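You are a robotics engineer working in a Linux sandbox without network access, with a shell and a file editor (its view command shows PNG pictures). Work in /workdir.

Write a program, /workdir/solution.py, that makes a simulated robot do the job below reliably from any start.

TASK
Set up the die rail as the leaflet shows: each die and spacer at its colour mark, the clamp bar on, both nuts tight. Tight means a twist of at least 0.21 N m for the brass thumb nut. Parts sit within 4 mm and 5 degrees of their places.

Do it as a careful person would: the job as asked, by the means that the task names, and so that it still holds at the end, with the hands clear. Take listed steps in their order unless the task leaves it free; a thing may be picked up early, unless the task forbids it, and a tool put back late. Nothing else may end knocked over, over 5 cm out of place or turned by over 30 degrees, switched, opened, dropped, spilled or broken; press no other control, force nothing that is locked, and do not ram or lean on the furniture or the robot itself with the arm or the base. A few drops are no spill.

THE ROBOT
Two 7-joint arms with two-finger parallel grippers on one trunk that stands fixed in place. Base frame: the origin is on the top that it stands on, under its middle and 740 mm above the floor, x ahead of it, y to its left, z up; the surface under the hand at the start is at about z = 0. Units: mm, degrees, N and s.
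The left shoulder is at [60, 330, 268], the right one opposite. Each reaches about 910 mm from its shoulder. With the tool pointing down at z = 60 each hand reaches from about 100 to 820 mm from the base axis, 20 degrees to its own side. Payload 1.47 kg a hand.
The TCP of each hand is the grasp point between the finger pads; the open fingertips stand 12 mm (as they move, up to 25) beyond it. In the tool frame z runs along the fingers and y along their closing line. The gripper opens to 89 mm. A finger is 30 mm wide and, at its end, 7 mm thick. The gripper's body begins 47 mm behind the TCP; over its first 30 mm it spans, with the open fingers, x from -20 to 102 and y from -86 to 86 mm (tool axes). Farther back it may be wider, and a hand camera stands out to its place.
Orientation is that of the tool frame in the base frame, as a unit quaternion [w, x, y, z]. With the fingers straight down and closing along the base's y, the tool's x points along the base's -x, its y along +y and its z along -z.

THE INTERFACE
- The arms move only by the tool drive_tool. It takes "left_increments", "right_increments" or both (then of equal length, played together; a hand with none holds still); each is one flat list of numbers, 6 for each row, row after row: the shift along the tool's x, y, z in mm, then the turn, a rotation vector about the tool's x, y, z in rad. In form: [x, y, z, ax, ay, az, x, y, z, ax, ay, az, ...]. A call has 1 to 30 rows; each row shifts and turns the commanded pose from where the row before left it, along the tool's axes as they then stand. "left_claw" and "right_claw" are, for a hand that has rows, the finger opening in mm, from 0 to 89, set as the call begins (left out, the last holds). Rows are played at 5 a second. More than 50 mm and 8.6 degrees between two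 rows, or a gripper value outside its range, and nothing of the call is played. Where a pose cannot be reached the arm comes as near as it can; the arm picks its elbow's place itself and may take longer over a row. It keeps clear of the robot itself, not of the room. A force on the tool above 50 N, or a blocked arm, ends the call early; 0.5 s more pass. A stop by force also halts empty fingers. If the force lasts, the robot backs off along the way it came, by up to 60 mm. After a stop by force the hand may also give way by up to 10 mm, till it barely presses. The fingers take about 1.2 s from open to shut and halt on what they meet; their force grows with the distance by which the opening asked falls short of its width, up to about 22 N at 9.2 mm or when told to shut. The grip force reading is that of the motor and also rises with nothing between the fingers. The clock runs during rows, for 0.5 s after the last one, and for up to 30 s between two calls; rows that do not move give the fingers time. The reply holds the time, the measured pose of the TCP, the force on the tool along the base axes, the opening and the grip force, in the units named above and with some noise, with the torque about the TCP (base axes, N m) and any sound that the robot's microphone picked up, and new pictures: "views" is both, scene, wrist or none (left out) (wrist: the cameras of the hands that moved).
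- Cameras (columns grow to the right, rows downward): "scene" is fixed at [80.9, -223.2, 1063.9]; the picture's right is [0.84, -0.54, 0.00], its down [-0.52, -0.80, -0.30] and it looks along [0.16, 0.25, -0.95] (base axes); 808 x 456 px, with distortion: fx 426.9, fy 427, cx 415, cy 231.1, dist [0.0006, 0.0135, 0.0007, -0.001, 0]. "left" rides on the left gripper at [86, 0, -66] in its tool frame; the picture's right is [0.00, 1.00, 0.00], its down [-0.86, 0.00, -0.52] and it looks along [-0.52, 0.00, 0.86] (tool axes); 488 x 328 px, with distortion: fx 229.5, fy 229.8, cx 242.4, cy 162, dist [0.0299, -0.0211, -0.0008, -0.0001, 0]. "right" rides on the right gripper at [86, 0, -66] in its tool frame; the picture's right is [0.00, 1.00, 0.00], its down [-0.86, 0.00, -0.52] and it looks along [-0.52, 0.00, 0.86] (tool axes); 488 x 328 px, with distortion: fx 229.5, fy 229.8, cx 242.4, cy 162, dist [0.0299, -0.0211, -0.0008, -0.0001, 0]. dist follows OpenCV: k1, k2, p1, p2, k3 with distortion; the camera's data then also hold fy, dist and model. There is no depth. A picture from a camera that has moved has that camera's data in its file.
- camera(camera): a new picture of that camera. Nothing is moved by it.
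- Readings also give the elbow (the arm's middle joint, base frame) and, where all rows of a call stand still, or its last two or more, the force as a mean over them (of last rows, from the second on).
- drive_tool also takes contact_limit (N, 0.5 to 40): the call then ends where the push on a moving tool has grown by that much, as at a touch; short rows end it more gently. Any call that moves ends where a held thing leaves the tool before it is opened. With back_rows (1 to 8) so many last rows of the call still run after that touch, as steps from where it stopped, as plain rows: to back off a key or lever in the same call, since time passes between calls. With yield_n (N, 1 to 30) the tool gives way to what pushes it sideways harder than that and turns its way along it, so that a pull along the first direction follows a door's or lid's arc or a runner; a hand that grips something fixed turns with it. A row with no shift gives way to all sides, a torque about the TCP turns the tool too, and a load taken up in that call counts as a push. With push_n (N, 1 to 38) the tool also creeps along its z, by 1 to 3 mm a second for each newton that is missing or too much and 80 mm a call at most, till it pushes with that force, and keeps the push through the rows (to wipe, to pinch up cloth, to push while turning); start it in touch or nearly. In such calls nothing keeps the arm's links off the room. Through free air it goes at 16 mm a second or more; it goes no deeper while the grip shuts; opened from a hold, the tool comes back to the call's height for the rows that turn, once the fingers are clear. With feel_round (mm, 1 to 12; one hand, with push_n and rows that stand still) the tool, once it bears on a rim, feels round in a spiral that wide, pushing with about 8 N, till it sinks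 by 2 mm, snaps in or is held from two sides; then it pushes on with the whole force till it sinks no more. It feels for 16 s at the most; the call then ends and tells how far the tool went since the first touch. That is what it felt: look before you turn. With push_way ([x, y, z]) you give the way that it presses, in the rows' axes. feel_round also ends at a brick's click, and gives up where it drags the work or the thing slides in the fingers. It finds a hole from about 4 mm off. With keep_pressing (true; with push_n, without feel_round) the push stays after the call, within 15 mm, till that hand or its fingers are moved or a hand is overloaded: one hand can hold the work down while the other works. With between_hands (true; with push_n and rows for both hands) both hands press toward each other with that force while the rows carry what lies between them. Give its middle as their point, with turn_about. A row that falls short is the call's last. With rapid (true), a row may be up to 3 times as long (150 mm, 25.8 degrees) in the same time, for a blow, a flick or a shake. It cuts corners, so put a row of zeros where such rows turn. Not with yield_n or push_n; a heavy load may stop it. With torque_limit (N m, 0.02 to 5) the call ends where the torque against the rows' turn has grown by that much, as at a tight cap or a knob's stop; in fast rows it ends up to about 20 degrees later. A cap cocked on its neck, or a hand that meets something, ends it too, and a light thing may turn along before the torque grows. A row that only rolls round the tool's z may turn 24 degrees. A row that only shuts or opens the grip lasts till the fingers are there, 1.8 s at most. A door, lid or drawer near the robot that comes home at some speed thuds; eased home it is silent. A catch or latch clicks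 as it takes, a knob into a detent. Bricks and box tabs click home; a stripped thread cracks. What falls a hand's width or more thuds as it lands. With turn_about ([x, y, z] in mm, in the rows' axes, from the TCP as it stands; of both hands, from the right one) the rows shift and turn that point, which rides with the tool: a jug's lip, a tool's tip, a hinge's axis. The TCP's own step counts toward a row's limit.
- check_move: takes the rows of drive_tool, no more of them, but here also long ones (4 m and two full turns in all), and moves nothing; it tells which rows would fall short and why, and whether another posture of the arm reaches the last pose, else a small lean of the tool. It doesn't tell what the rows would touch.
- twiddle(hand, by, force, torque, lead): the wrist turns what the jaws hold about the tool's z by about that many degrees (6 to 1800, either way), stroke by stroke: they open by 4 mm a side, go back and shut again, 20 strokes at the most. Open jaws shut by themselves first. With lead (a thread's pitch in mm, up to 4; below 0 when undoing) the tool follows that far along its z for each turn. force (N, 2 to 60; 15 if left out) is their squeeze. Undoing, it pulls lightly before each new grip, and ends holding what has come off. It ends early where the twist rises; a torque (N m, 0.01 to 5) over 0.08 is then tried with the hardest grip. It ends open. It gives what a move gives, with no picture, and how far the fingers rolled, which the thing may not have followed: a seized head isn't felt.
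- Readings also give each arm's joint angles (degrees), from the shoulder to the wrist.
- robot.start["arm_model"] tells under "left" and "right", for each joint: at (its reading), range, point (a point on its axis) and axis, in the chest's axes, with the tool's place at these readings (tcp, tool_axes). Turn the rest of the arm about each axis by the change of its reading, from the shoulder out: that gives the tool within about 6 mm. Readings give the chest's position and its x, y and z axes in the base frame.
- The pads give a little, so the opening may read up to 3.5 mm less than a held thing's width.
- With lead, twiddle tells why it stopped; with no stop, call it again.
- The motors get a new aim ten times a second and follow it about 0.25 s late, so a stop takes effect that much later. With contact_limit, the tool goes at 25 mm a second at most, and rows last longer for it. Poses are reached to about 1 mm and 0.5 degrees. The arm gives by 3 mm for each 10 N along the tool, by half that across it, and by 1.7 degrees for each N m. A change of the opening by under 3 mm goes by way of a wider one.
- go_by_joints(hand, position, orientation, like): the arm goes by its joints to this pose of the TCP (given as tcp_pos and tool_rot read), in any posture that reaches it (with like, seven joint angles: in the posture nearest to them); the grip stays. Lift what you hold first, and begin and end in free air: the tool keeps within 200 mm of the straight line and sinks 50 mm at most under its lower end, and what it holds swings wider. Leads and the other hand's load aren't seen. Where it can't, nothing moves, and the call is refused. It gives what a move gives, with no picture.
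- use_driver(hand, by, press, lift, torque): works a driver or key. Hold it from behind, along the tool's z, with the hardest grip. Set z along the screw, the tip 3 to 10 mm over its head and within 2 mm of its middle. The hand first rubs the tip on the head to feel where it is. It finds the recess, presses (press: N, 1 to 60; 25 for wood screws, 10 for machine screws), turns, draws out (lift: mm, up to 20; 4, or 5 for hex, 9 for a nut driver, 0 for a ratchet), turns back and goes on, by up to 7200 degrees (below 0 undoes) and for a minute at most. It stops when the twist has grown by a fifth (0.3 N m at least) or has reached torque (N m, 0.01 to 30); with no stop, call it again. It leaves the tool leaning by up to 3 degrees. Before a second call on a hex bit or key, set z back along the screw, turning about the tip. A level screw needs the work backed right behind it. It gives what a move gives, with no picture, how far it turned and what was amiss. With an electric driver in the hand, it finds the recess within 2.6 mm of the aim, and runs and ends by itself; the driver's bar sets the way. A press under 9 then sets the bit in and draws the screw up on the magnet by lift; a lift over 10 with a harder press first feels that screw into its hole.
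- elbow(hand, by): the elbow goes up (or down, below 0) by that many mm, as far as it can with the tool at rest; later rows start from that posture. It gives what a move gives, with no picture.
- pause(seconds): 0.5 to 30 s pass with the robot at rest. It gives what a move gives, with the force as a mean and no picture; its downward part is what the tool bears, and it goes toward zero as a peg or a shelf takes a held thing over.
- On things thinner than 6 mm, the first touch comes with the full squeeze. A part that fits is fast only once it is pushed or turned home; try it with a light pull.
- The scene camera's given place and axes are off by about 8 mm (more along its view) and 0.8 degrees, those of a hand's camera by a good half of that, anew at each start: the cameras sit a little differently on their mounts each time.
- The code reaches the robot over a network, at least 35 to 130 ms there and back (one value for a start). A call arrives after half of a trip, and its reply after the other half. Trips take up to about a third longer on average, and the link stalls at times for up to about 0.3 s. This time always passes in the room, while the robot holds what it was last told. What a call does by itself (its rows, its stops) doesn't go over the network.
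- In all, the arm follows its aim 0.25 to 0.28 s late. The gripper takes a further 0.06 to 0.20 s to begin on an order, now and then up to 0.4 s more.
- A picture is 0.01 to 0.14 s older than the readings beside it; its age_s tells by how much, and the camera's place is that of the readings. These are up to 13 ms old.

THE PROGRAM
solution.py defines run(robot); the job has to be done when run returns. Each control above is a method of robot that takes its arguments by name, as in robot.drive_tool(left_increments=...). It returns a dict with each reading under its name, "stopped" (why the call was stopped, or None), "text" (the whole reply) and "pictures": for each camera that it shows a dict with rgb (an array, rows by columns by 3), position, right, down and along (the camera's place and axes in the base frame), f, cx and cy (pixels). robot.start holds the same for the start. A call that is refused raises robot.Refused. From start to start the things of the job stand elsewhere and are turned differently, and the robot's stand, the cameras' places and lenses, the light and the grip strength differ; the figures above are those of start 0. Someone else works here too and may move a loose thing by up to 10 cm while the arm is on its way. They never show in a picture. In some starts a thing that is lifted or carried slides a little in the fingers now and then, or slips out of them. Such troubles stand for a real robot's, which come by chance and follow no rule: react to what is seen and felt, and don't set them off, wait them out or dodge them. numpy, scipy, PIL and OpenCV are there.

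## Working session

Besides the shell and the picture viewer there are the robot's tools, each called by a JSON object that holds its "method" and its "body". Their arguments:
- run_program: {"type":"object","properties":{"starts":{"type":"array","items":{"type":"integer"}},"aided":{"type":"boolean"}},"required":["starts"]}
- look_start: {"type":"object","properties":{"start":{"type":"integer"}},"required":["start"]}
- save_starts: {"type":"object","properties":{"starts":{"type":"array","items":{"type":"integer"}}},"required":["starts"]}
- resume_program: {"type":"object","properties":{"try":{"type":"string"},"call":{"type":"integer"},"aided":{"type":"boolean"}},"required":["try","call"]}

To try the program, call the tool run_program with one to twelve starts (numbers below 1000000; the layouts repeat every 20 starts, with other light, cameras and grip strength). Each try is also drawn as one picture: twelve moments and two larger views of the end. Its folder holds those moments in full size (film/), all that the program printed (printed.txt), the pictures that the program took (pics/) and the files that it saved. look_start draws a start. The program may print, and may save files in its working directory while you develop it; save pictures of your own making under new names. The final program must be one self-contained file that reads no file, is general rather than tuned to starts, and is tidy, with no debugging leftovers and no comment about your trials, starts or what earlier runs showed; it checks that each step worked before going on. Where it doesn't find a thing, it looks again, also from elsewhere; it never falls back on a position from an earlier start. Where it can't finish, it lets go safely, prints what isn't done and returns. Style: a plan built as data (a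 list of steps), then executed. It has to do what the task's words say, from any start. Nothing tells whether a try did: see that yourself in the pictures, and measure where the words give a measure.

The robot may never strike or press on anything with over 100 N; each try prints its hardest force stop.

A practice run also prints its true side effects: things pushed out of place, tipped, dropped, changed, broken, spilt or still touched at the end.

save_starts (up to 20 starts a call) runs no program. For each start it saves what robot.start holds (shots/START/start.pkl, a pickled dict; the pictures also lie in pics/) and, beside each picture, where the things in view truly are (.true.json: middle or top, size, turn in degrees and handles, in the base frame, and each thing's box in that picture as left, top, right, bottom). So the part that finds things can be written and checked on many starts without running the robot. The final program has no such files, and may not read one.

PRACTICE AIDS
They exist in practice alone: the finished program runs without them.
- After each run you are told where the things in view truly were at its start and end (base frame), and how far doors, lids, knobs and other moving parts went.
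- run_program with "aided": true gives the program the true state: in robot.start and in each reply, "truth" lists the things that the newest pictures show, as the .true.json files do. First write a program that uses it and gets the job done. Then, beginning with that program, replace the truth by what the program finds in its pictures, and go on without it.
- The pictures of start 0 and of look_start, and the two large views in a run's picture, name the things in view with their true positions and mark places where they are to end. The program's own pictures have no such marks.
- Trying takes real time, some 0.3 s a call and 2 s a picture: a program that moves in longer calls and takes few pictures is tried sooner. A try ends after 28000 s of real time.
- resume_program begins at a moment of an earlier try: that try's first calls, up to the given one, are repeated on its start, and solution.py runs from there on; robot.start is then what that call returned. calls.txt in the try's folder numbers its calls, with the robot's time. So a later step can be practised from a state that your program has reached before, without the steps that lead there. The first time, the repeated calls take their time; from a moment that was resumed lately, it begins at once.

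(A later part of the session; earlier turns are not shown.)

```bash
cd /workdir && cat src/c_motion.py src/d_views.py
```

```text
# ---------------------------------------------------------------- motion

class Mover:
    """Moves the arms clear of the things, the table, the robot and each other."""

    def __init__(self, robot):
        self.arms = [Arm(robot, "left"), Arm(robot, "right")]
        self.things = [Thing("trunk", TRUNK, np.eye(4))]

    def other(self, arm):
        return self.arms[arm is self.arms[0]]

    def known(self, *without):
        held = [arm.load for arm in self.arms]
        return [thing for thing in self.things if thing.pose is not None and thing not in held + list(without)]

    def obstacles(self, *without):
        """The known things, and the space in which the others may stand."""
        spaces = {TALL_THINGS if thing.shape is LEAFLET else LOW_THINGS for thing in self.things if thing.pose is None}
        return self.known(*without) + [Thing("unseen", space, np.eye(4)) for space in spaces]

    def hand_room(self, poses, cloud, *without, cap=25.0):
        """The clearance of points that ride with the tool, at each of its poses."""
        points = apply(poses, cloud)
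        return np.minimum(clearance(self.obstacles(*without), points, cap=cap), points[..., 2].min(-1))

    def arm_room(self, arm, joints, cloud, as_is=False):
        """The clearance of the links, and of the hand from the robot. An idle arm counts as parked."""
        other, radii = self.other(arm), arm.chain.radii
        beside = other.joints if as_is or other.load else other.rest_joints
        hand = other.chain.tool(beside)
        things = [Thing("hand", gripper(round(max(other.opening, 12))), hand)]
        things += [replace(other.load, pose=hand @ other.hold)] if other.load else []
        balls, points = arm.chain.balls(joints), apply(arm.chain.tool(joints), cloud[::5])
        theirs = other.chain.balls(beside)

        def apart(one, one_radii, two, two_radii):
            gaps = norm(one[..., None, :] - two[..., None, :, :], axis=-1)
            return (gaps - np.reshape(one_radii, (-1, 1)) - two_radii).min((-1, -2))

        return np.min([clearance(self.obstacles() + things, balls[..., 2:, :], radii[2:]), clearance(things, points),
                       (balls[..., 2] - radii).min(-1), apart(balls, radii, theirs, radii),
                       apart(points, 0, theirs, radii), apart(points, 0, balls[..., :9, :], radii[:9] - 10),
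                       apart(balls[..., 10:, :], radii[10:], balls[..., :3, :], radii[:3] - 10)], axis=0)

    def reach(self, arm, goals, cloud):
        """The best joint angles for each goal, and their cost, which is infinite where there are none."""
        joints, valid = arm.chain.postures(goals)
        if valid.any():
            valid[valid] = self.arm_room(arm, joints[valid], cloud) > 8
        strain = (abs(joints[..., 2]) / 40 + np.maximum(0, abs(joints[..., 6]) - 140) / 20
                  + np.maximum(0, joints[..., 3] - 160) / 8 + np.maximum(0, 40 - joints[..., 3]) / 10)
        cost = np.where(valid, strain + abs(joints - arm.joints).max(-1) / 300, np.inf)
        best = np.arange(len(goals)), cost.argmin(1)
        return joints[best], cost[best]

    def sweep_is_clear(self, arm, start, end, cloud, tight):
        """Whether the straight way in the joints is free; it may be narrower near an end that is marked tight."""
        path = np.linspace(start, end, 3 + int(abs(end - start).max() / 3))
        tools = arm.chain.tool(path)
        places = tools[:, :3, 3]
        if (norm(np.cross(places - places[0], unit(places[-1] - places[0])), axis=1).max() > 150
                or places[:, 2].min() < places[[0, -1], 2].min() - 35):
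            return False
        for room, wanted in (self.hand_room(tools, cloud), 20), (self.arm_room(arm, path, cloud, as_is=True), 8):
            for i in np.array([0, -1])[list(tight)]:
                wanted = np.minimum(wanted, room[i] - 1.5 + 0.08 * norm(places - places[i], axis=1))
            if (room < wanted).any():
                return False
        return True

    def travel(self, arm, goal, joints):
        """Go to a pose in free air, straight in the joints or by way of higher poses."""
        if not self.other(arm).load and joints is not arm.rest_joints:
            self.park(self.other(arm))
        cloud = arm.cloud()
        stops = [arm.joints, joints]
        seeds = np.array([arm.joints, joints, (arm.joints + joints) / 2, arm.rest_joints])
        for offset in ((0, 0, 70), (-40, 0, 160), (90, 0, 60)):
            vias, valid = arm.chain.solve(shift(offset) @ arm.chain.tool(seeds), seeds)
            stops += list(vias[valid])
        is_clear = lru_cache(None)(lambda a, b: self.sweep_is_clear(arm, stops[a], stops[b], cloud, (a == 0, b == 1)))
        routes = [list(itertools.pairwise((0, *vias, 1)))
                  for count in range(4) for vias in itertools.permutations(range(2, len(stops)), count)]
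        routes.sort(key=lambda route: sum(40 + norm(stops[a] - stops[b]) for a, b in route))
        for route in routes:
            if all(is_clear(a, b) for a, b in route):
                for _, stop in route:
                    arm.swing(stops[stop], goal if stop == 1 else arm.chain.tool(stops[stop]))
                return
        raise Trouble(f"no clear way for the {arm.side} arm")

    def go_to_one(self, arm, goals, costs):
        """Go to the cheapest of these poses that is free and in reach."""
        cloud = arm.cloud()
        order = [i for i in np.argsort(costs) if np.isfinite(costs[i])]
        for first in range(0, len(order), 16):
            batch = np.array(order[first:first + 16])
            batch = batch[self.hand_room(goals[batch], cloud) > 14]
            if not len(batch):
                continue
            joints, strain = self.reach(arm, goals[batch], cloud)
            for i in np.argsort(costs[batch] + strain)[:min(3, np.isfinite(strain).sum())]:
                try:
                    return self.travel(arm, goals[batch[i]], joints[i])
                except Trouble:
                    continue
        raise Trouble(f"the {arm.side} arm cannot get there")

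    def park(self, arm):
        if abs(arm.joints - arm.rest_joints).max() > 10:
            self.travel(arm, arm.rest_pose, arm.rest_joints)
# ---------------------------------------------------------------- pictures

# How each material looks next to the mat: clusters of (share, middle, spread) in the logarithms of
# red over green, blue over green and brightness. Upright steel and black faces mirror the mat.
LOOKS = {
    "any": [],
    "mat": [(0.94, (0, 0, 0), (0.024, 0.02, 0.19)), (0.06, (0.02, 0.01, -0.55), (0.035, 0.025, 0.35))],
    "wood": [(0.7, (0.28, 0.08, 0.66), (0.03, 0.03, 0.22)), (0.3, (0.28, 0.04, -0.17), (0.05, 0.04, 0.3))],
    "rail": [(0.75, (0.23, 0.21, -0.32), (0.025, 0.025, 0.38)), (0.25, (0.13, 0.14, -1.4), (0.1, 0.09, 0.4))],
    "paper": [(1, (0.24, 0.09, 0.36), (0.025, 0.03, 0.42))],
    "steel": [(0.6, (0.25, 0.15, 0.08), (0.028, 0.027, 0.45)), (0.15, (0.25, 0.13, -0.27), (0.08, 0.11, 0.3)),
              (0.25, (0.06, 0.03, -0.56), (0.045, 0.03, 0.22))],
    "black": [(0.4, (0.23, 0.16, -0.46), (0.025, 0.022, 0.25)), (0.6, (0.19, 0.1, -1.18), (0.075, 0.04, 0.28))],
    "brass": [(0.65, (0.45, -0.76, -0.03), (0.05, 0.16, 0.33)), (0.2, (0.28, -0.73, -0.77), (0.09, 0.32, 0.25)),
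              (0.15, (0.27, -0.37, 0.74), (0.06, 0.18, 0.2))],
    "blue": [(0.6, (-0.15, 0.63, -0.53), (0.1, 0.06, 0.36)), (0.4, (0.03, 0.5, -0.33), (0.07, 0.07, 0.34))],
    "white": [(1, (0.23, 0.1, 0.35), (0.025, 0.03, 0.37))],
    "red": [(0.5, (1.13, 0.06, -0.68), (0.17, 0.04, 0.28)), (0.5, (0.92, 0.1, -0.06), (0.2, 0.035, 0.3))],
    "green": [(0.55, (-0.32, -0.27, -0.33), (0.09, 0.06, 0.37)), (0.45, (-0.57, -0.42, -0.8), (0.09, 0.05, 0.25))],
    "yellow": [(0.6, (0.43, -1.0, -0.52), (0.04, 0.21, 0.27)), (0.4, (0.39, -0.59, 0.07), (0.04, 0.16, 0.33))],
    "purple": [(0.6, (0.69, 0.78, -0.3), (0.08, 0.09, 0.35)), (0.4, (0.52, 0.57, -0.2), (0.08, 0.1, 0.33))]}
MATERIALS = list(LOOKS)
TINTS = np.arange(-1, 1.7, 0.015), np.arange(-1.7, 1.2, 0.015), np.arange(-2.6, 1.6, 0.12)
LINK = Shape([peg(0, 0, 62, -55, 55, "any", 8)], 50.0)


@lru_cache(None)
def likeness_table(material):
    """For all the TINTS, the logarithm of their likelihood on this material, in twelfths."""
    density = np.full([len(axis) for axis in TINTS], 0.02, np.float32)
    for share, middle, spread in LOOKS[material]:
        bells = [np.float32(np.exp(-0.5 * ((axis - m) / s) ** 2) / (2.507 * s))
                 for axis, m, s in zip(TINTS, middle, spread)]
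        density += share * np.einsum("i,j,k->ijk", *bells)
    return np.int8(np.round(12 * np.log(density))).ravel()


def sample(image, pixels, method=cv2.INTER_LINEAR):
    """An image's values at a table of pixels; zero outside."""
    return cv2.remap(image, np.asarray(pixels, np.float32), None, method)


class View:
    """A picture of a hand's camera, free of distortion, and where the robot stood when it was taken."""

    def __init__(self, arm, other):
        picture = arm.picture()
        axes = Rotation.from_matrix(np.transpose([picture["right"], picture["down"], picture["along"]])).as_matrix()
        self.arm, self.tool = arm, frame(axes @ MOUNT[:3, :3].T, arm.pose[:3, 3])
        self.lens = np.array([[picture["f"], 0, picture["cx"]], [0, picture["fy"], picture["cy"]], [0, 0, 1]])
        self.size = picture["rgb"].shape[1::-1]
        maps = cv2.initUndistortRectifyMap(self.lens, np.array(picture["dist"]), None, self.lens, self.size, cv2.CV_32F)
        self.rgb = cv2.remap(np.asarray(picture["rgb"], np.uint8), *maps, cv2.INTER_CUBIC, None, cv2.BORDER_REPLICATE)
        self.robot = [Thing("hand", gripper(round(max(each.opening, 12))), pose)
                      for each, pose in ((arm, self.tool), (other, other.pose))]
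        self.robot += [Thing("link", LINK, shift(centre))
                       for each in (arm, other) for centre in each.chain.balls(each.joints)]

    @property
    def pose(self):
        return self.tool @ self.arm.mount

    @property
    def eye(self):
        return self.pose[:3, 3]

    @property
    def projection(self):
        return self.lens @ inv(self.pose)[:3]

    def project(self, points):
        """The pixels and depths of points."""
        seen = apply(self.projection, points)
        return seen[..., :2] / np.maximum(seen[..., 2:], 1), seen[..., 2]

    def rays(self, pixels):
        return np.c_[pixels, np.ones(len(pixels))] @ (self.pose[:3, :3] @ inv(self.lens)).T

    def on_level(self, pixels, height):
        rays = self.rays(pixels)
        return self.eye + rays * ((height - self.eye[2]) / np.minimum(rays[:, 2:], -1e-3))

    def frames(self, points, border=0):
        pixels, depth = self.project(points)
        return (depth > 20) & (pixels > border).all(-1) & (pixels < np.subtract(self.size, border)).all(-1)

    def render(self, things):
        """The depth of the robot and the things, grown a little, and their materials at half size."""
        rows, columns = self.size[1] // 2, self.size[0] // 2
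        rays = self.rays(2 * grid(range(rows), range(columns))[:, ::-1] + 0.5).reshape(rows, columns, 3)
        depth, material = np.full((rows, columns), 9999, np.float32), np.zeros((rows, columns), np.uint8)
        for thing in self.robot + things:
            projection, eye = self.projection @ thing.pose, apply(inv(thing.pose), self.eye)
            for solid in thing.shape.solids:
                corners = apply(projection, solid.corners)
                pixels = corners[:, :2] / np.maximum(corners[:, 2:], 1) / 2
                (left, top), (right, bottom) = np.clip([pixels.min(0) - 1, pixels.max(0) + 2], 0, (columns, rows))
                window = np.s_[int(top):int(bottom), int(left):int(right)]
                if corners[:, 2].max() > 20 and depth[window].size:
                    hit = solid.cast(eye, rays[window].reshape(-1, 3) @ thing.pose[:3, :3]).reshape(depth[window].shape)
                    material[window][hit < depth[window]] = MATERIALS.index(solid.material)
                    depth[window] = np.minimum(depth[window], hit)
        depth = cv2.resize(cv2.erode(depth, None), self.size, interpolation=cv2.INTER_NEAREST)
        depth[:3] = depth[-3:] = depth[:, :3] = depth[:, -3:] = 0
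        return depth, material

    def shows(self, points, depth):
        pixels, far = self.project(points)
        return (far > 20) & (far < sample(depth, pixels[None], cv2.INTER_NEAREST)[0] + 2)

    @cached_property
    def tints(self):
        """Each pixel's colour next to the mat's, as its index among the TINTS."""
        pixels = self.rgb[::4, ::4].reshape(-1, 3).astype(np.float32)
        red, green, blue = pixels.T
        mat = pixels[(green > 1.06 * red) & (green > 1.03 * blue) & (green > 50)]
        mat = np.median(mat, axis=0) if len(mat) > 200 else np.float32([85, 108, 91])
        logs = cv2.log(self.rgb.astype(np.float32) + 8) - np.log(mat + 8)
        tints = cv2.split(cv2.transform(logs, np.array([[1, -1, 0], [0, -1, 1], [1 / 3, 1 / 3, 1 / 3]])))
        cells = [np.searchsorted((axis[1:] + axis[:-1]) / 2, tint) for axis, tint in zip(TINTS, tints)]
        return np.int32(np.ravel_multi_index(cells, [len(axis) for axis in TINTS]))

    def likeness(self, material):
        """The logarithm of each pixel's likelihood if it shows this material."""
        return likeness_table(material)[self.tints] / np.float32(12)

    def grain(self):
        """For each pixel, how clearly an edge runs there, times the cosine and sine of twice its direction."""
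        image = cv2.GaussianBlur(np.sqrt(self.rgb.astype(np.float32)), (0, 0), 0.7)
        across, down = (cv2.Sobel(image, -1, *order) for order in ((1, 0), (0, 1)))
        xx, yy, xy = (cv2.transform(product, np.ones((1, 3))) for product in (across ** 2, down ** 2, across * down))
        return cv2.merge([(yy - xx) / (xx + yy + 8), -2 * xy / (xx + yy + 8)])

    def blobs(self, colour):
        """The middles of the patches of a strong colour, in pixels."""
        hue, saturation, value = cv2.split(cv2.cvtColor(self.rgb, cv2.COLOR_RGB2HSV))
        middle, spread = {"blue": (222, 20), "red": (358, 15), "yellow": (48, 13), "purple": (285, 24)}[colour]
        mask = (abs((2.0 * hue - middle + 180) % 360 - 180) < spread) & (saturation > 85) & (value > 45)
        outlines = cv2.findContours(mask.astype(np.uint8), cv2.RETR_EXTERNAL, cv2.CHAIN_APPROX_SIMPLE)[0]
        moments = [cv2.moments(cv2.convexHull(outline)) for outline in outlines]
        return np.array([(m["m10"] / m["m00"], m["m01"] / m["m00"]) for m in moments if m["m00"] > 25]).reshape(-1, 2)

    def nearest_edges(self, pixels, normals, reach):
        """How far along each normal the best edge lies, and how strong it is."""
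        image = cv2.GaussianBlur(self.rgb.astype(np.float32), (0, 0), 0.5)
        offsets = np.arange(-reach - 1, reach + 1.01, 0.25)
        lines = pixels[:, None] + offsets[:, None] * normals[:, None]
        along = (normals[:, ::-1] * (1, -1))[:, None]
        profiles = sum(sample(image, lines + side * along, cv2.INTER_CUBIC) for side in (-1, 0, 1)) / 3
        slopes, offsets = norm(profiles[:, 4:] - profiles[:, :-4], axis=2), offsets[3:-3]
        before, here, after = slopes[:, :-2], slopes[:, 1:-1], slopes[:, 2:]
        merit = np.where((here >= after) & (here > before), here * np.exp(-0.5 * (offsets / reach) ** 2), 0)
        best = np.arange(len(pixels)), merit.argmax(1)
        between = (before - after)[best] / np.minimum((before - 2 * here + after)[best], -1e-6)
        return offsets[best[1]] + 0.125 * between.clip(-1, 1), np.where(merit[best] > 0, here[best], 0)


def fit_edges(views, shape, depths, place, slack, reaches=(2.5, 2, 1.5)):
    """The steps for which place(steps, view) lays the shape's edges on those in the pictures."""
    steps = np.zeros(len(slack))
    for reach in reaches:
        matches = []
        for view, depth in zip(views, depths):
            pose = place(steps, view)
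            seen = shape.seen_edges(apply(inv(pose), view.eye)) & view.shows(apply(pose, shape.outline[0]), depth)
            if seen.any():
                points, ways, lengths = (shape.outline[i][seen] for i in (0, 1, 4))
                pixels = view.project(apply(pose, points))[0]
                along = view.project(apply(pose, points + ways * lengths[:, None]))[0] - pixels
                normals = unit(along[:, ::-1] * (1, -1))
                offsets, strengths = view.nearest_edges(pixels, normals, reach)
                weights = np.sqrt(np.clip((strengths - 3) / 22, 0, 1) * np.minimum(1, norm(along, axis=1) / 4))
                found = pixels + offsets[:, None] * normals
                if reach <= 2:
                    across = abs(found @ normals.T - (pixels * normals).sum(1))
                    beside = abs(found @ unit(along).T - (pixels * unit(along)).sum(1)) < 0.5 * norm(along, axis=1) + 1
                    rivals = beside & (abs(normals @ normals.T) > 0.9) & (across < abs(offsets)[:, None] - 0.2)
                    weights[rivals.any(1)] = 0
                matches.append((view, points, found, normals * weights[:, None]))

        def misfit(trial):
            return np.concatenate([0.3 * trial / slack] + [
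                ((view.project(apply(place(trial, view), points))[0] - pixels) * normals).sum(1)
                for view, points, pixels, normals in matches])

        steps = least_squares(misfit, steps, loss="cauchy", f_scale=0.2 * reach, max_nfev=8).x
    return steps


def slide(pose, steps, pivot):
    """The pose turned about the vertical by steps[0] and shifted along the table by steps[1:3]."""
    return nudge(pose, np.array([0, 0, *steps[:3], 0]), pivot)


STRONG_MARKS = {colour: np.array([x, MARK_Y, SEAT]) for (colour, _), x in zip(ROW, MARKS)
                if colour in ("blue", "red", "yellow", "purple")}


def find_rail(views):
    """The rail's rough pose from its row of colour marks, or None."""
    spots = [{colour: view.on_level(view.blobs(colour), SEAT) for colour in STRONG_MARKS} for view in views]
    best, most = None, 2.0
    for seen, (one, two) in itertools.product(spots, itertools.combinations(STRONG_MARKS, 2)):
        for start, end in itertools.product(seen[one], seen[two]):
            if abs(norm(end - start) / norm(STRONG_MARKS[two] - STRONG_MARKS[one]) - 1) > 0.08:
                continue
            pose = (shift((start + end) / 2) @ turn(Z, np.degrees(np.arctan2(*(end - start)[1::-1])))
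                    @ shift(-(STRONG_MARKS[one] + STRONG_MARKS[two]) / 2))
            hits = np.array([[norm(each[colour] - apply(pose, mark), axis=1).min(initial=99)
                              for colour, mark in STRONG_MARKS.items()] for each in spots])
            support = np.exp(-(hits / 22) ** 2).sum()
            if support > most and (hits < 10).all(1).any():
                best, most = pose, support
    return best


def calibrate(views, arms, rail, others):
    """Find how each camera sits on its mount, and the rail's exact pose, from pictures of the rail."""
    slack = np.r_[3, 30, 30, np.tile([0.7, 0.7, 0.7, 5, 5, 5], len(arms))]

    def mount(steps, arm):
        own = steps[3:].reshape(-1, 6)[arms.index(arm)]
        return arm.mount @ frame(spin(own[:3]), own[3:])

    def place(steps, view):
        return view.pose @ inv(view.tool @ mount(steps, view.arm)) @ slide(rail.pose, steps, rail.middle)

    def accept(steps):
        rail.pose = slide(rail.pose, steps, rail.middle)
        for arm in arms:
            arm.mount = mount(steps, arm)

    matches = []
    for view in views:
        depth = view.render(others)[0]
        for colour, mark in STRONG_MARKS.items():
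            blobs, half = view.blobs(colour), dict(ROW)[colour] / 2
            gaps = norm(view.on_level(blobs, SEAT) - apply(rail.pose, mark), axis=1)
            whole = view.shows(apply(rail.pose, mark + grid([-half - 6, 0, half + 6], [-15, 15], [0])), depth).all()
            if whole and gaps.min(initial=99) < 30:
                matches.append((view, mark, blobs[gaps.argmin()]))

    def misfit(steps):
        return np.concatenate([0.5 * steps / slack] + [
            view.project(apply(place(steps, view), mark))[0] - blob for view, mark, blob in matches])

    steps = least_squares(misfit, np.zeros(len(slack)), loss="soft_l1", f_scale=0.7).x
    errors = norm(misfit(steps)[len(slack):].reshape(-1, 2), axis=1)
    for arm in arms:
        if sum(view.arm is arm and error < 2 for (view, *_), error in zip(matches, errors)) < 7:
            raise Trouble(f"the {arm.side} camera has seen too few of the rail's marks")
    accept(steps)
    accept(fit_edges(views, RAIL, [view.render(others)[0] for view in views], place, slack, (2.5, 2, 1.5, 1.5)))


def find_table(views):
    """The table's top, from where the pictures show the mat."""
    points = np.vstack([view.on_level(4 * np.argwhere(cv2.erode(
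        np.uint8(view.likeness("mat")[::4, ::4] > 3), None))[:, ::-1], 0) for view in views])
    cells = np.unique(np.round(points[norm(points, axis=1) < 1300, :2] / 10), axis=0) * 10
    bounds = []
    for values in cells.T:
        levels, counts = np.unique(values, return_counts=True)
        bounds += list(levels[counts >= 12][[0, -1]] + (-5, 5))
    return Shape([box(*bounds, -200, -8, "mat")], 500.0)
```

```bash
cd /workdir && cat src/e_match.py src/f_scene.py
```

```text
# ---------------------------------------------------------------- matching shapes

class Evidence:
    """What some pictures say about the poses of one shape, with the other things standing where they are."""

    def __init__(self, views, shape, others):
        self.views, self.shape, self.others = views, shape, others
        materials, self.layer = np.unique(shape.skin[3], return_inverse=True)
        self.sharp, self.blurred = [], {}
        for view in views:
            depth, behind = view.render(others)
            usual = np.full(depth.shape, -9, np.float32)
            for index in np.unique(behind):
                where = cv2.resize(cv2.dilate(np.uint8(behind == index), None), view.size)
                usual = np.where(where, np.maximum(usual, view.likeness(MATERIALS[index])), usual)
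            unclear = np.isin(behind, [MATERIALS.index("any"), MATERIALS.index("paper")])
            trust = cv2.resize(np.float32(1 - unclear), view.size)
            odds = [np.tanh((view.likeness(name) - usual) / 4) * trust * (name != "any") for name in materials]
            odds = [np.minimum(each, 3 * each) if shape is LEAFLET else each for each in odds]
            self.sharp.append((depth, np.vstack(odds).astype(np.float32), view.grain()))

    def maps(self, blur):
        """Each view's depth, the odds for the shape's materials, and edges, blurred by so many pixels."""
        if blur not in self.blurred:
            self.blurred = {blur: [(depth, cv2.GaussianBlur(odds, (0, 0), blur),
                                    cv2.GaussianBlur(grain, (0, 0), blur) * (0.6 + 0.4 * blur))
                                   for depth, odds, grain in self.sharp]}
        return self.blurred[blur]

    def terms(self, poses, blur, count):
        """For each pose: the area in view, how much of it has the right colours, and the length of matching edges."""
        shape, shuffle = self.shape, np.random.default_rng(0).permutation
        skin, rim = shuffle(len(shape.skin[0]))[:count], shuffle(len(shape.outline[0]))[:count]
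        points, normals, areas = (np.float32(part[skin]) for part in shape.skin[:3])
        areas *= np.where(np.isin(shape.skin[3][skin], list(dict(ROW))), 2.5, 1)
        pieces, ways, lengths = (np.float32(shape.outline[i][rim]) for i in (0, 1, 4))
        skin_shows, rim_shows = shape.sights[0][:, skin], shape.sights[1][:, rim]
        middles = apply(poses, shape.middle)
        result = np.zeros((3, len(poses)))
        for view, (depth, odds, grain) in zip(self.views, self.maps(blur)):
            framed = np.flatnonzero(view.frames(middles, -0.8 * shape.radius))
            for rows in np.array_split(framed, 1 + len(framed) * count // 60000) if len(framed) else ():
                lens = np.float32(view.projection @ poses[rows]).transpose(1, 0, 2)
                eyes = np.float32(np.einsum("nab,na->nb", poses[rows, :3, :3], view.eye - poses[rows, :3, 3]))
                sector = ((eyes - shape.middle) @ DIRECTIONS.T).argmax(1)

                def look_up(places):
                    u, v, z = lens[..., :3] @ places.T + lens[..., 3:]
                    z = np.maximum(z, 20)
                    u, v = u / z, v / z
                    return u, v, z, cv2.remap(depth, u, v, cv2.INTER_NEAREST) + 3 > z

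                u, v, z, free = look_up(points)
                facing = np.maximum(eyes @ normals.T - (points * normals).sum(1), 0)
                weight = facing * areas * (free & skin_shows[sector]) * (4e4 / (z * z * z))
                votes = cv2.remap(odds, u, v + np.float32(self.layer[skin] * len(depth)), cv2.INTER_LINEAR)
                result[:2, rows] += weight.sum(1), (weight * votes).sum(1)

                u, v, z, free = look_up(pieces)
                du, dv, dz = lens[..., :3] @ ways.T
                du, dv = du - u * dz, dv - v * dz
                edges = cv2.remap(grain, u, v, cv2.INTER_LINEAR)
                along = ((du * du - dv * dv) * edges[..., 0] + 2 * du * dv * edges[..., 1]) / (np.hypot(du, dv) + 1)
                result[2, rows] += (along * lengths * (free & rim_shows[sector]) * (175 / (z * z))).sum(1)
        return result * np.array([[len(shape.skin[0]) / len(skin)]] * 2 + [[len(shape.outline[0]) / len(rim)]])

    def score(self, poses, blur=0.7, count=400):
        _, colours, edges = self.terms(poses, blur, count)
        sunk = np.maximum(0, -1 - apply(poses, self.shape.corners)[..., 2].min(-1))
        return (colours + 3 * edges) * np.exp(-sunk / 25)

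    def merit(self, poses):
        """The score, lessened where the shape would hang in the air or reach into another thing."""
        points = apply(poses, self.shape.cloud)
        gap = np.minimum(clearance(self.others, points), points[..., 2].min(-1))
        return self.score(poses) * (1 - 0.03 * np.clip(abs(gap) - 2, 0, 5))

    def agreement(self, poses, blur=0.7, count=600):
        """The mean vote on what shows of the shape, from -1 to 1; near 0 if little of it shows."""
        area, colours, _ = self.terms(poses, blur, count)
        return colours / (area + 0.03 * self.shape.skin[2].sum())

    def weighted(self, poses, blur=0.7, count=400):
        """A score for comparing far places, which does not favour the ones that fill more of the pictures."""
        area, colours, edges = self.terms(poses, blur, count)
        return (colours + 3 * edges) / np.sqrt(area + 100) * (colours / (area + 100)).clip(0)

    def best(self, poses, scores, keep, apart):
        """The best poses that differ from each other by so many mm or degrees."""
        chosen = []
        middles = apply(poses, self.shape.middle)
        while len(chosen) < keep and np.isfinite(scores.max()):
            chosen.append(scores.argmax())
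            agree = np.einsum("nab,tab->nt", poses[:, :3, :3], (poses[chosen[-1]] @ self.shape.twins)[:, :3, :3]).max(1)
            scores[(norm(middles - middles[chosen[-1]], axis=1) < apart[0])
                   & (agree > 1 + 2 * np.cos(np.radians(apart[1])) - 1e-6)] = -np.inf
        return poses[chosen]

    def climb(self, poses, spread, blurs=(2, 2, 2, 1.2, 1.2, 1.2, 0.7, 0.7), basis=np.eye(6), count=150):
        """Improve each pose by ever smaller random steps; returns the poses, best first, and their scores."""
        random = np.random.default_rng(1)
        for i, blur in enumerate(blurs):
            steps = random.normal(size=(len(poses), 48, len(basis))) @ basis * spread * 0.72 ** i
            steps[:, 0] = 0
            middles = apply(poses, self.shape.middle)
            trials = nudge(poses[:, None], steps, middles[:, None])
            ranks = np.argsort(-self.score(trials.reshape(-1, 4, 4), blur, count).reshape(len(poses), -1))[:, :5]
            poses = nudge(poses, np.array([0.4, 0.25, 0.15, 0.12, 0.08]) @ np.take_along_axis(
                steps, ranks[..., None], 1), middles)
        scores = self.score(poses)
        return poses[np.argsort(-scores)], np.sort(scores)[::-1]

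    def polish(self, pose, basis=np.eye(6)):
        pivot = apply(pose, self.shape.middle)
        steps = fit_edges(self.views, self.shape, [depth for depth, *_ in self.sharp],
                          lambda trial, _: nudge(pose, trial @ basis, pivot), np.full(len(basis), 2.0))
        return nudge(pose, steps @ basis, pivot)


ON_TABLE = np.eye(6)[2:5]       # the steps that leave a thing standing as it does


def spread_out(attitudes, places, yaws):
    return (shift(places)[:, None, None] @ turn(Z, yaws)[:, None] @ attitudes).reshape(-1, 4, 4)


def find_large(evidence, places, yaws):
    """The pose of a large thing that stands upright near one of these places."""
    poses = spread_out(evidence.shape.rests[:1], places, yaws)
    poses = poses[np.argsort(-evidence.score(poses, 4, 30))[:2500]]
    poses = evidence.best(poses, evidence.weighted(poses, 4, 200), 6, (40, 10))
    basis = np.eye(6)[2:] if evidence.shape is BAR else ON_TABLE
    for blurs in (4, 4, 4), (2, 2, 2, 1.2, 1.2, 1.2, 0.7, 0.7):
        poses = evidence.climb(poses, np.array([0, 0, 2.5, 8, 8, 4]), blurs, basis, 300)[0]
        poses = evidence.best(poses, evidence.weighted(poses), 2, (5, 2))
    return evidence.polish(poses[0], basis)


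def find_place(evidence, places):
    """The likeliest middle of a small part, among these places."""
    shape = evidence.shape
    poses = np.vstack([spread_out(shape.rests[[0]], places, [0, 45, 90, 135]),
                       spread_out(shape.rests[[2]], places, [0, 90])])
    poses = evidence.best(poses, evidence.score(poses, 3, 36), 6, (45, 180))
    poses = evidence.climb(poses, np.array([15, 15, 15, 4, 4, 4]), count=80)[0]
    return apply(poses[evidence.weighted(poses).argmax()], shape.middle)


def find_attitude(evidence, middle, reaches=(7, 4)):
    """The pose and merit of a small part, resting on the table or in any attitude, its middle near a point."""
    shape, spread = evidence.shape, np.array([7, 7, 7, 3, 3, 3])
    places = middle * (1, 1, 0) + grid(range(-10, 11, 5), range(-10, 11, 5), [0])
    resting = [spread_out(rest[None], places, np.arange(0, 360, 15)) for rest in shape.rests]
    resting = np.vstack([evidence.best(poses, evidence.score(poses, 2, 80), 3, (30, 25)) for poses in resting])
    found = resting = evidence.climb(resting, spread, basis=ON_TABLE)[0]
    tilts = grid([0, 34, 68, 103, 140, 180], [0] if shape is NUT else [0, -35, 35, 70])
    attitudes = turn(Y, tilts[:, 1]) @ turn(X, tilts[:, 0]) @ shift(-shape.middle)
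    for i, reach in enumerate(reaches):
        places = middle + reach * np.vstack([np.zeros(3), np.eye(3), -np.eye(3)])
        poses = spread_out(attitudes, places, np.arange(7 * i, 360, 15))
        poses = evidence.best(poses, evidence.score(poses, 2, 80), 10, (30, 25))
        found = np.vstack([found, evidence.climb(poses, spread)[0]])
        middle = apply(found[evidence.merit(found).argmax()], shape.middle)
    poses = evidence.best(found, evidence.merit(found), 5, (2, 6))
    poses = np.vstack([resting[:1], evidence.climb(poses, spread / 2, (1.2, 1.2, 0.7, 0.7, 0.7), count=300)[0]])
    merits = evidence.merit(poses)
    return poses[merits.argmax()], merits.max()


def settled(shape, pose):
    """The pose set exactly upright if it nearly is; a nut shows its lean less clearly than the other things."""
    if lean(pose) > (9 if shape is NUT else 2.5):
        return pose
    return nudge(pose, np.r_[unit(np.cross(pose[:3, 2], Z)) * lean(pose), 0, 0, 0], apply(pose, shape.middle))
# ---------------------------------------------------------------- finding the things

# For the left hand, mirrored for the right: (x, y, yaw, pitch) of looks at the table, and
# (x on the rail, yaw, pitch, distance) of looks at the rail.
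TABLE_LOOKS = [(380, 520, -90, -25), (200, 360, -120, -22), (470, 200, -90, -28), (220, 60, -90, -25)]
RAIL_LOOKS = [(-70, -90, -5, 200), (-40, 180, -10, 230), (-20, 0, -15, 230)]
CONVINCING = 0.42               # a shape in its true pose agrees with the pictures better than this
UNMISTAKABLE = 0.65             # no wrong shape agrees this well, save the white die: its label looks like steel


class Scene(Mover):
    """Finds the things and keeps track of where they are."""

    def __init__(self, robot):
        super().__init__(robot)
        self.table, self.rail, self.bar = Thing("table", None), Thing("rail", RAIL), Thing("clamp bar", BAR)
        self.large = [self.bar, Thing("leaflet", LEAFLET), Thing("die block", BLOCK), Thing("die block", BLOCK),
                      Thing("bar rest", REST)]
        self.small = [Thing("spacer" if colour == "black" else f"{colour} die", die_shape(colour, length))
                      for colour, length in sorted(ROW, key=lambda entry: -entry[1])]
        self.small += [Thing("thumb nut", NUT), Thing("thumb nut", NUT)]
        self.things += [self.table, self.rail] + self.large + self.small
        self.last_seen = {}

    def snap(self, arm):
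        return View(arm, self.other(arm))

    def evidence(self, views, thing):
        return Evidence(views, thing.shape, self.known(thing))

    def table_places(self, step_x, step_y, border=10):
        (x0, y0, _), (x1, y1, _) = self.table.shape.hull.low + border, self.table.shape.hull.high - border
        return grid(np.arange(x0, x1, step_x), np.arange(y0, y1, step_y), [0])

    def look(self, arm, target, yaw, pitch, distance):
        """A list with the picture of a point from about this direction; empty if the arm cannot get there."""
        yaws, pitches, distances = grid(range(-180, 180, 15), [0, -12, 12, -24], [0, 50]).T
        try:
            self.go_to_one(arm, aiming(np.array(target, float), yaw + yaws, pitch + pitches, distance + distances),
                           abs(yaws) / 30 + abs(pitches) / 12 + distances / 40)
        except Trouble:
            return []
        return [self.snap(arm)]

    def look_over_table(self, swerve=0):
        return [view for arm, s in zip(self.arms, (1, -1)) for x, y, yaw, pitch in TABLE_LOOKS[::s]
                for view in self.look(arm, (x, s * y, 0), s * (yaw + swerve), pitch, 420)]

    def look_closely(self, target, earlier=(), distance=190):
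        """A picture of a point along a free line of sight, from another side than the earlier pictures."""
        yaws, pitches, further = grid(range(-180, 180, 15), [-3, -15, 9, -27], [0, 50]).T
        goals = aiming(target, yaws, pitches, distance + further)
        sights = unit((goals @ MOUNT)[:, :3, 3] - target)
        around = [thing for thing in self.known() if thing not in self.small or norm(thing.middle - target) > 15]
        costs = (abs(pitches + 3) / 12 + further / 40 + np.maximum(
            0, 15 - clearance(around, target + sights[:, None] * np.arange(25, 180, 10)[:, None])) / 6)
        for view in earlier:
            costs += 15 * np.maximum(0, sights @ unit(view.eye - target) - 0.64)
        for arm in sorted(self.arms, key=lambda arm: norm(arm.chain.points[0] - target)):
            try:
                self.go_to_one(arm, goals, costs + norm(twist(goals @ inv(arm.pose)), axis=1) / 250)
                return self.snap(arm)
            except Trouble:
                continue
        raise Trouble("no hand gets a look at it")

    def look_round(self, target, distance=190):
        first = self.look_closely(target, (), distance)
        return first, self.look_closely(target, [first], distance)

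    def survey(self):
        """Find the rail, calibrate the cameras on it, and find all else."""
        views = self.look_over_table(0 if self.rail.pose is None else 40)
        self.rail.pose = find_rail(views)
        if self.rail.pose is None:
            views += self.look_over_table(-40)
            self.rail.pose = find_rail(views)
        if self.rail.pose is None:
            raise Trouble("the rail's colour marks were not found")
        for arm, s in zip(self.arms[::-1], (-1, 1)):
            for x, yaw, pitch, distance in RAIL_LOOKS:
                views += self.look(arm, apply(self.rail.pose, np.array([s * x, -35, SEAT])), s * yaw, pitch, distance)
        calibrate(views, self.arms, self.rail, self.known(self.rail))
        self.table.shape, self.table.pose = find_table(views), np.eye(4)
        self.find_missing(views)
        self.search()

    def missing(self, things=None):
        return [thing for thing in things or self.things if thing.pose is None]

    def forget(self, thing):
        self.last_seen[thing] = thing.pose
        thing.pose, thing.views, thing.fitted = None, (), False

    def search(self):
        """Find what is missing: first round the places where it was, then all over the table."""
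        for thing in self.missing():
            if thing.pose is None and thing in self.last_seen:
                middle = apply(self.last_seen[thing], thing.shape.middle) * (1, 1, 0)
                self.find_missing(self.look_round(middle, 300), middle)
        for swerve in (40, -40):
            if self.missing():
                self.find_missing(self.look_over_table(swerve))
        if self.missing():
            raise Trouble("not found: " + ", ".join(thing.name for thing in self.missing()))

    def find_missing(self, views, near=None):
        """Pick out the missing things in pictures from afar; the small ones are then looked at closely."""
        for thing in self.missing(self.large):
            evidence = self.evidence(views, thing)
            if near is None:
                places, yaws = self.table_places(11, 30), twist(self.rail.pose)[2] + np.arange(-24, 25, 6)
            else:
                places, yaws = near + grid(range(-132, 133, 12), range(-132, 133, 12), [0]), np.arange(0, 360, 6)
            pose = find_large(evidence, places + 7 * Z * (thing is self.bar), yaws)
            if evidence.agreement(pose[None])[0] > CONVINCING:
                thing.pose = pose
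        places = self.table_places(12, 12) + 4 * Z
        tall = [thing for thing in self.known() if thing.shape in (TRUNK, LEAFLET)]
        places = places[clearance(tall, places[:, None] + grid([0], [-45, 0, 45], [30])) > 5]
        places[clearance(self.known(*self.small), places[:, None]) < 0, 2] = 10
        places = places if near is None else places[norm(places - near, axis=1) < 220]
        for thing in self.missing(self.small) * 3:
            if thing.pose is None:
                place = find_place(self.evidence(views, thing), places)
                places = places[norm((places - place)[:, :2], axis=1) > 20]
                self.identify(place, thing)

    def identify(self, place, guess):
        """Look closely at a place, and note which of the missing parts lies there, if any."""
        try:
            views = self.look_round(place)
        except Trouble:
            return
        matches = []
        for thing in {thing.shape: thing for thing in [guess] + self.missing(self.small)}.values():
            evidence = self.evidence(views, thing)
            pose, merit = find_attitude(evidence, place)
            agreement = evidence.agreement(pose[None])[0]
            matches.append((merit, agreement, thing, settled(thing.shape, evidence.polish(pose))))
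            if agreement > UNMISTAKABLE and "white" not in thing.shape.skin[3]:
                break
        _, agreement, thing, pose = max(matches, key=lambda match: match[0])
        if agreement > CONVINCING:
            thing.pose, thing.views = pose, views

    def has_moved(self, thing, view):
        """Whether a picture that shows enough of a thing's place shows it gone from there."""
        evidence = self.evidence([view], thing)
        area, colours, _ = evidence.terms(thing.pose[None], 0.7, 600)[:, 0]
        if area < 0.05 * thing.shape.skin[2].sum():
            return False
        poses, scores = evidence.climb(thing.pose[None], np.array([0, 0, 5, 4, 4, 0]), basis=ON_TABLE)
        drift = norm(apply(poses[0], thing.shape.corners) - apply(thing.pose, thing.shape.corners), axis=1).mean()
        return colours < 0.25 * area or (drift > 3 and scores[0] > 1.15 * evidence.score(thing.pose[None])[0])

    def check_round(self, view, point, radius=130):
        """Make sure that the loose things round a point are still where they were seen."""
        moved = [thing for thing in self.known() if thing in self.large + self.small and not thing.fitted
                 and clearance([thing], point[None], cap=radius + 1.0) < radius and self.has_moved(thing, view)]
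        for thing in moved:
            self.forget(thing)
        if moved:
            raise Trouble("no longer in its place: " + ", ".join(thing.name for thing in moved))
```

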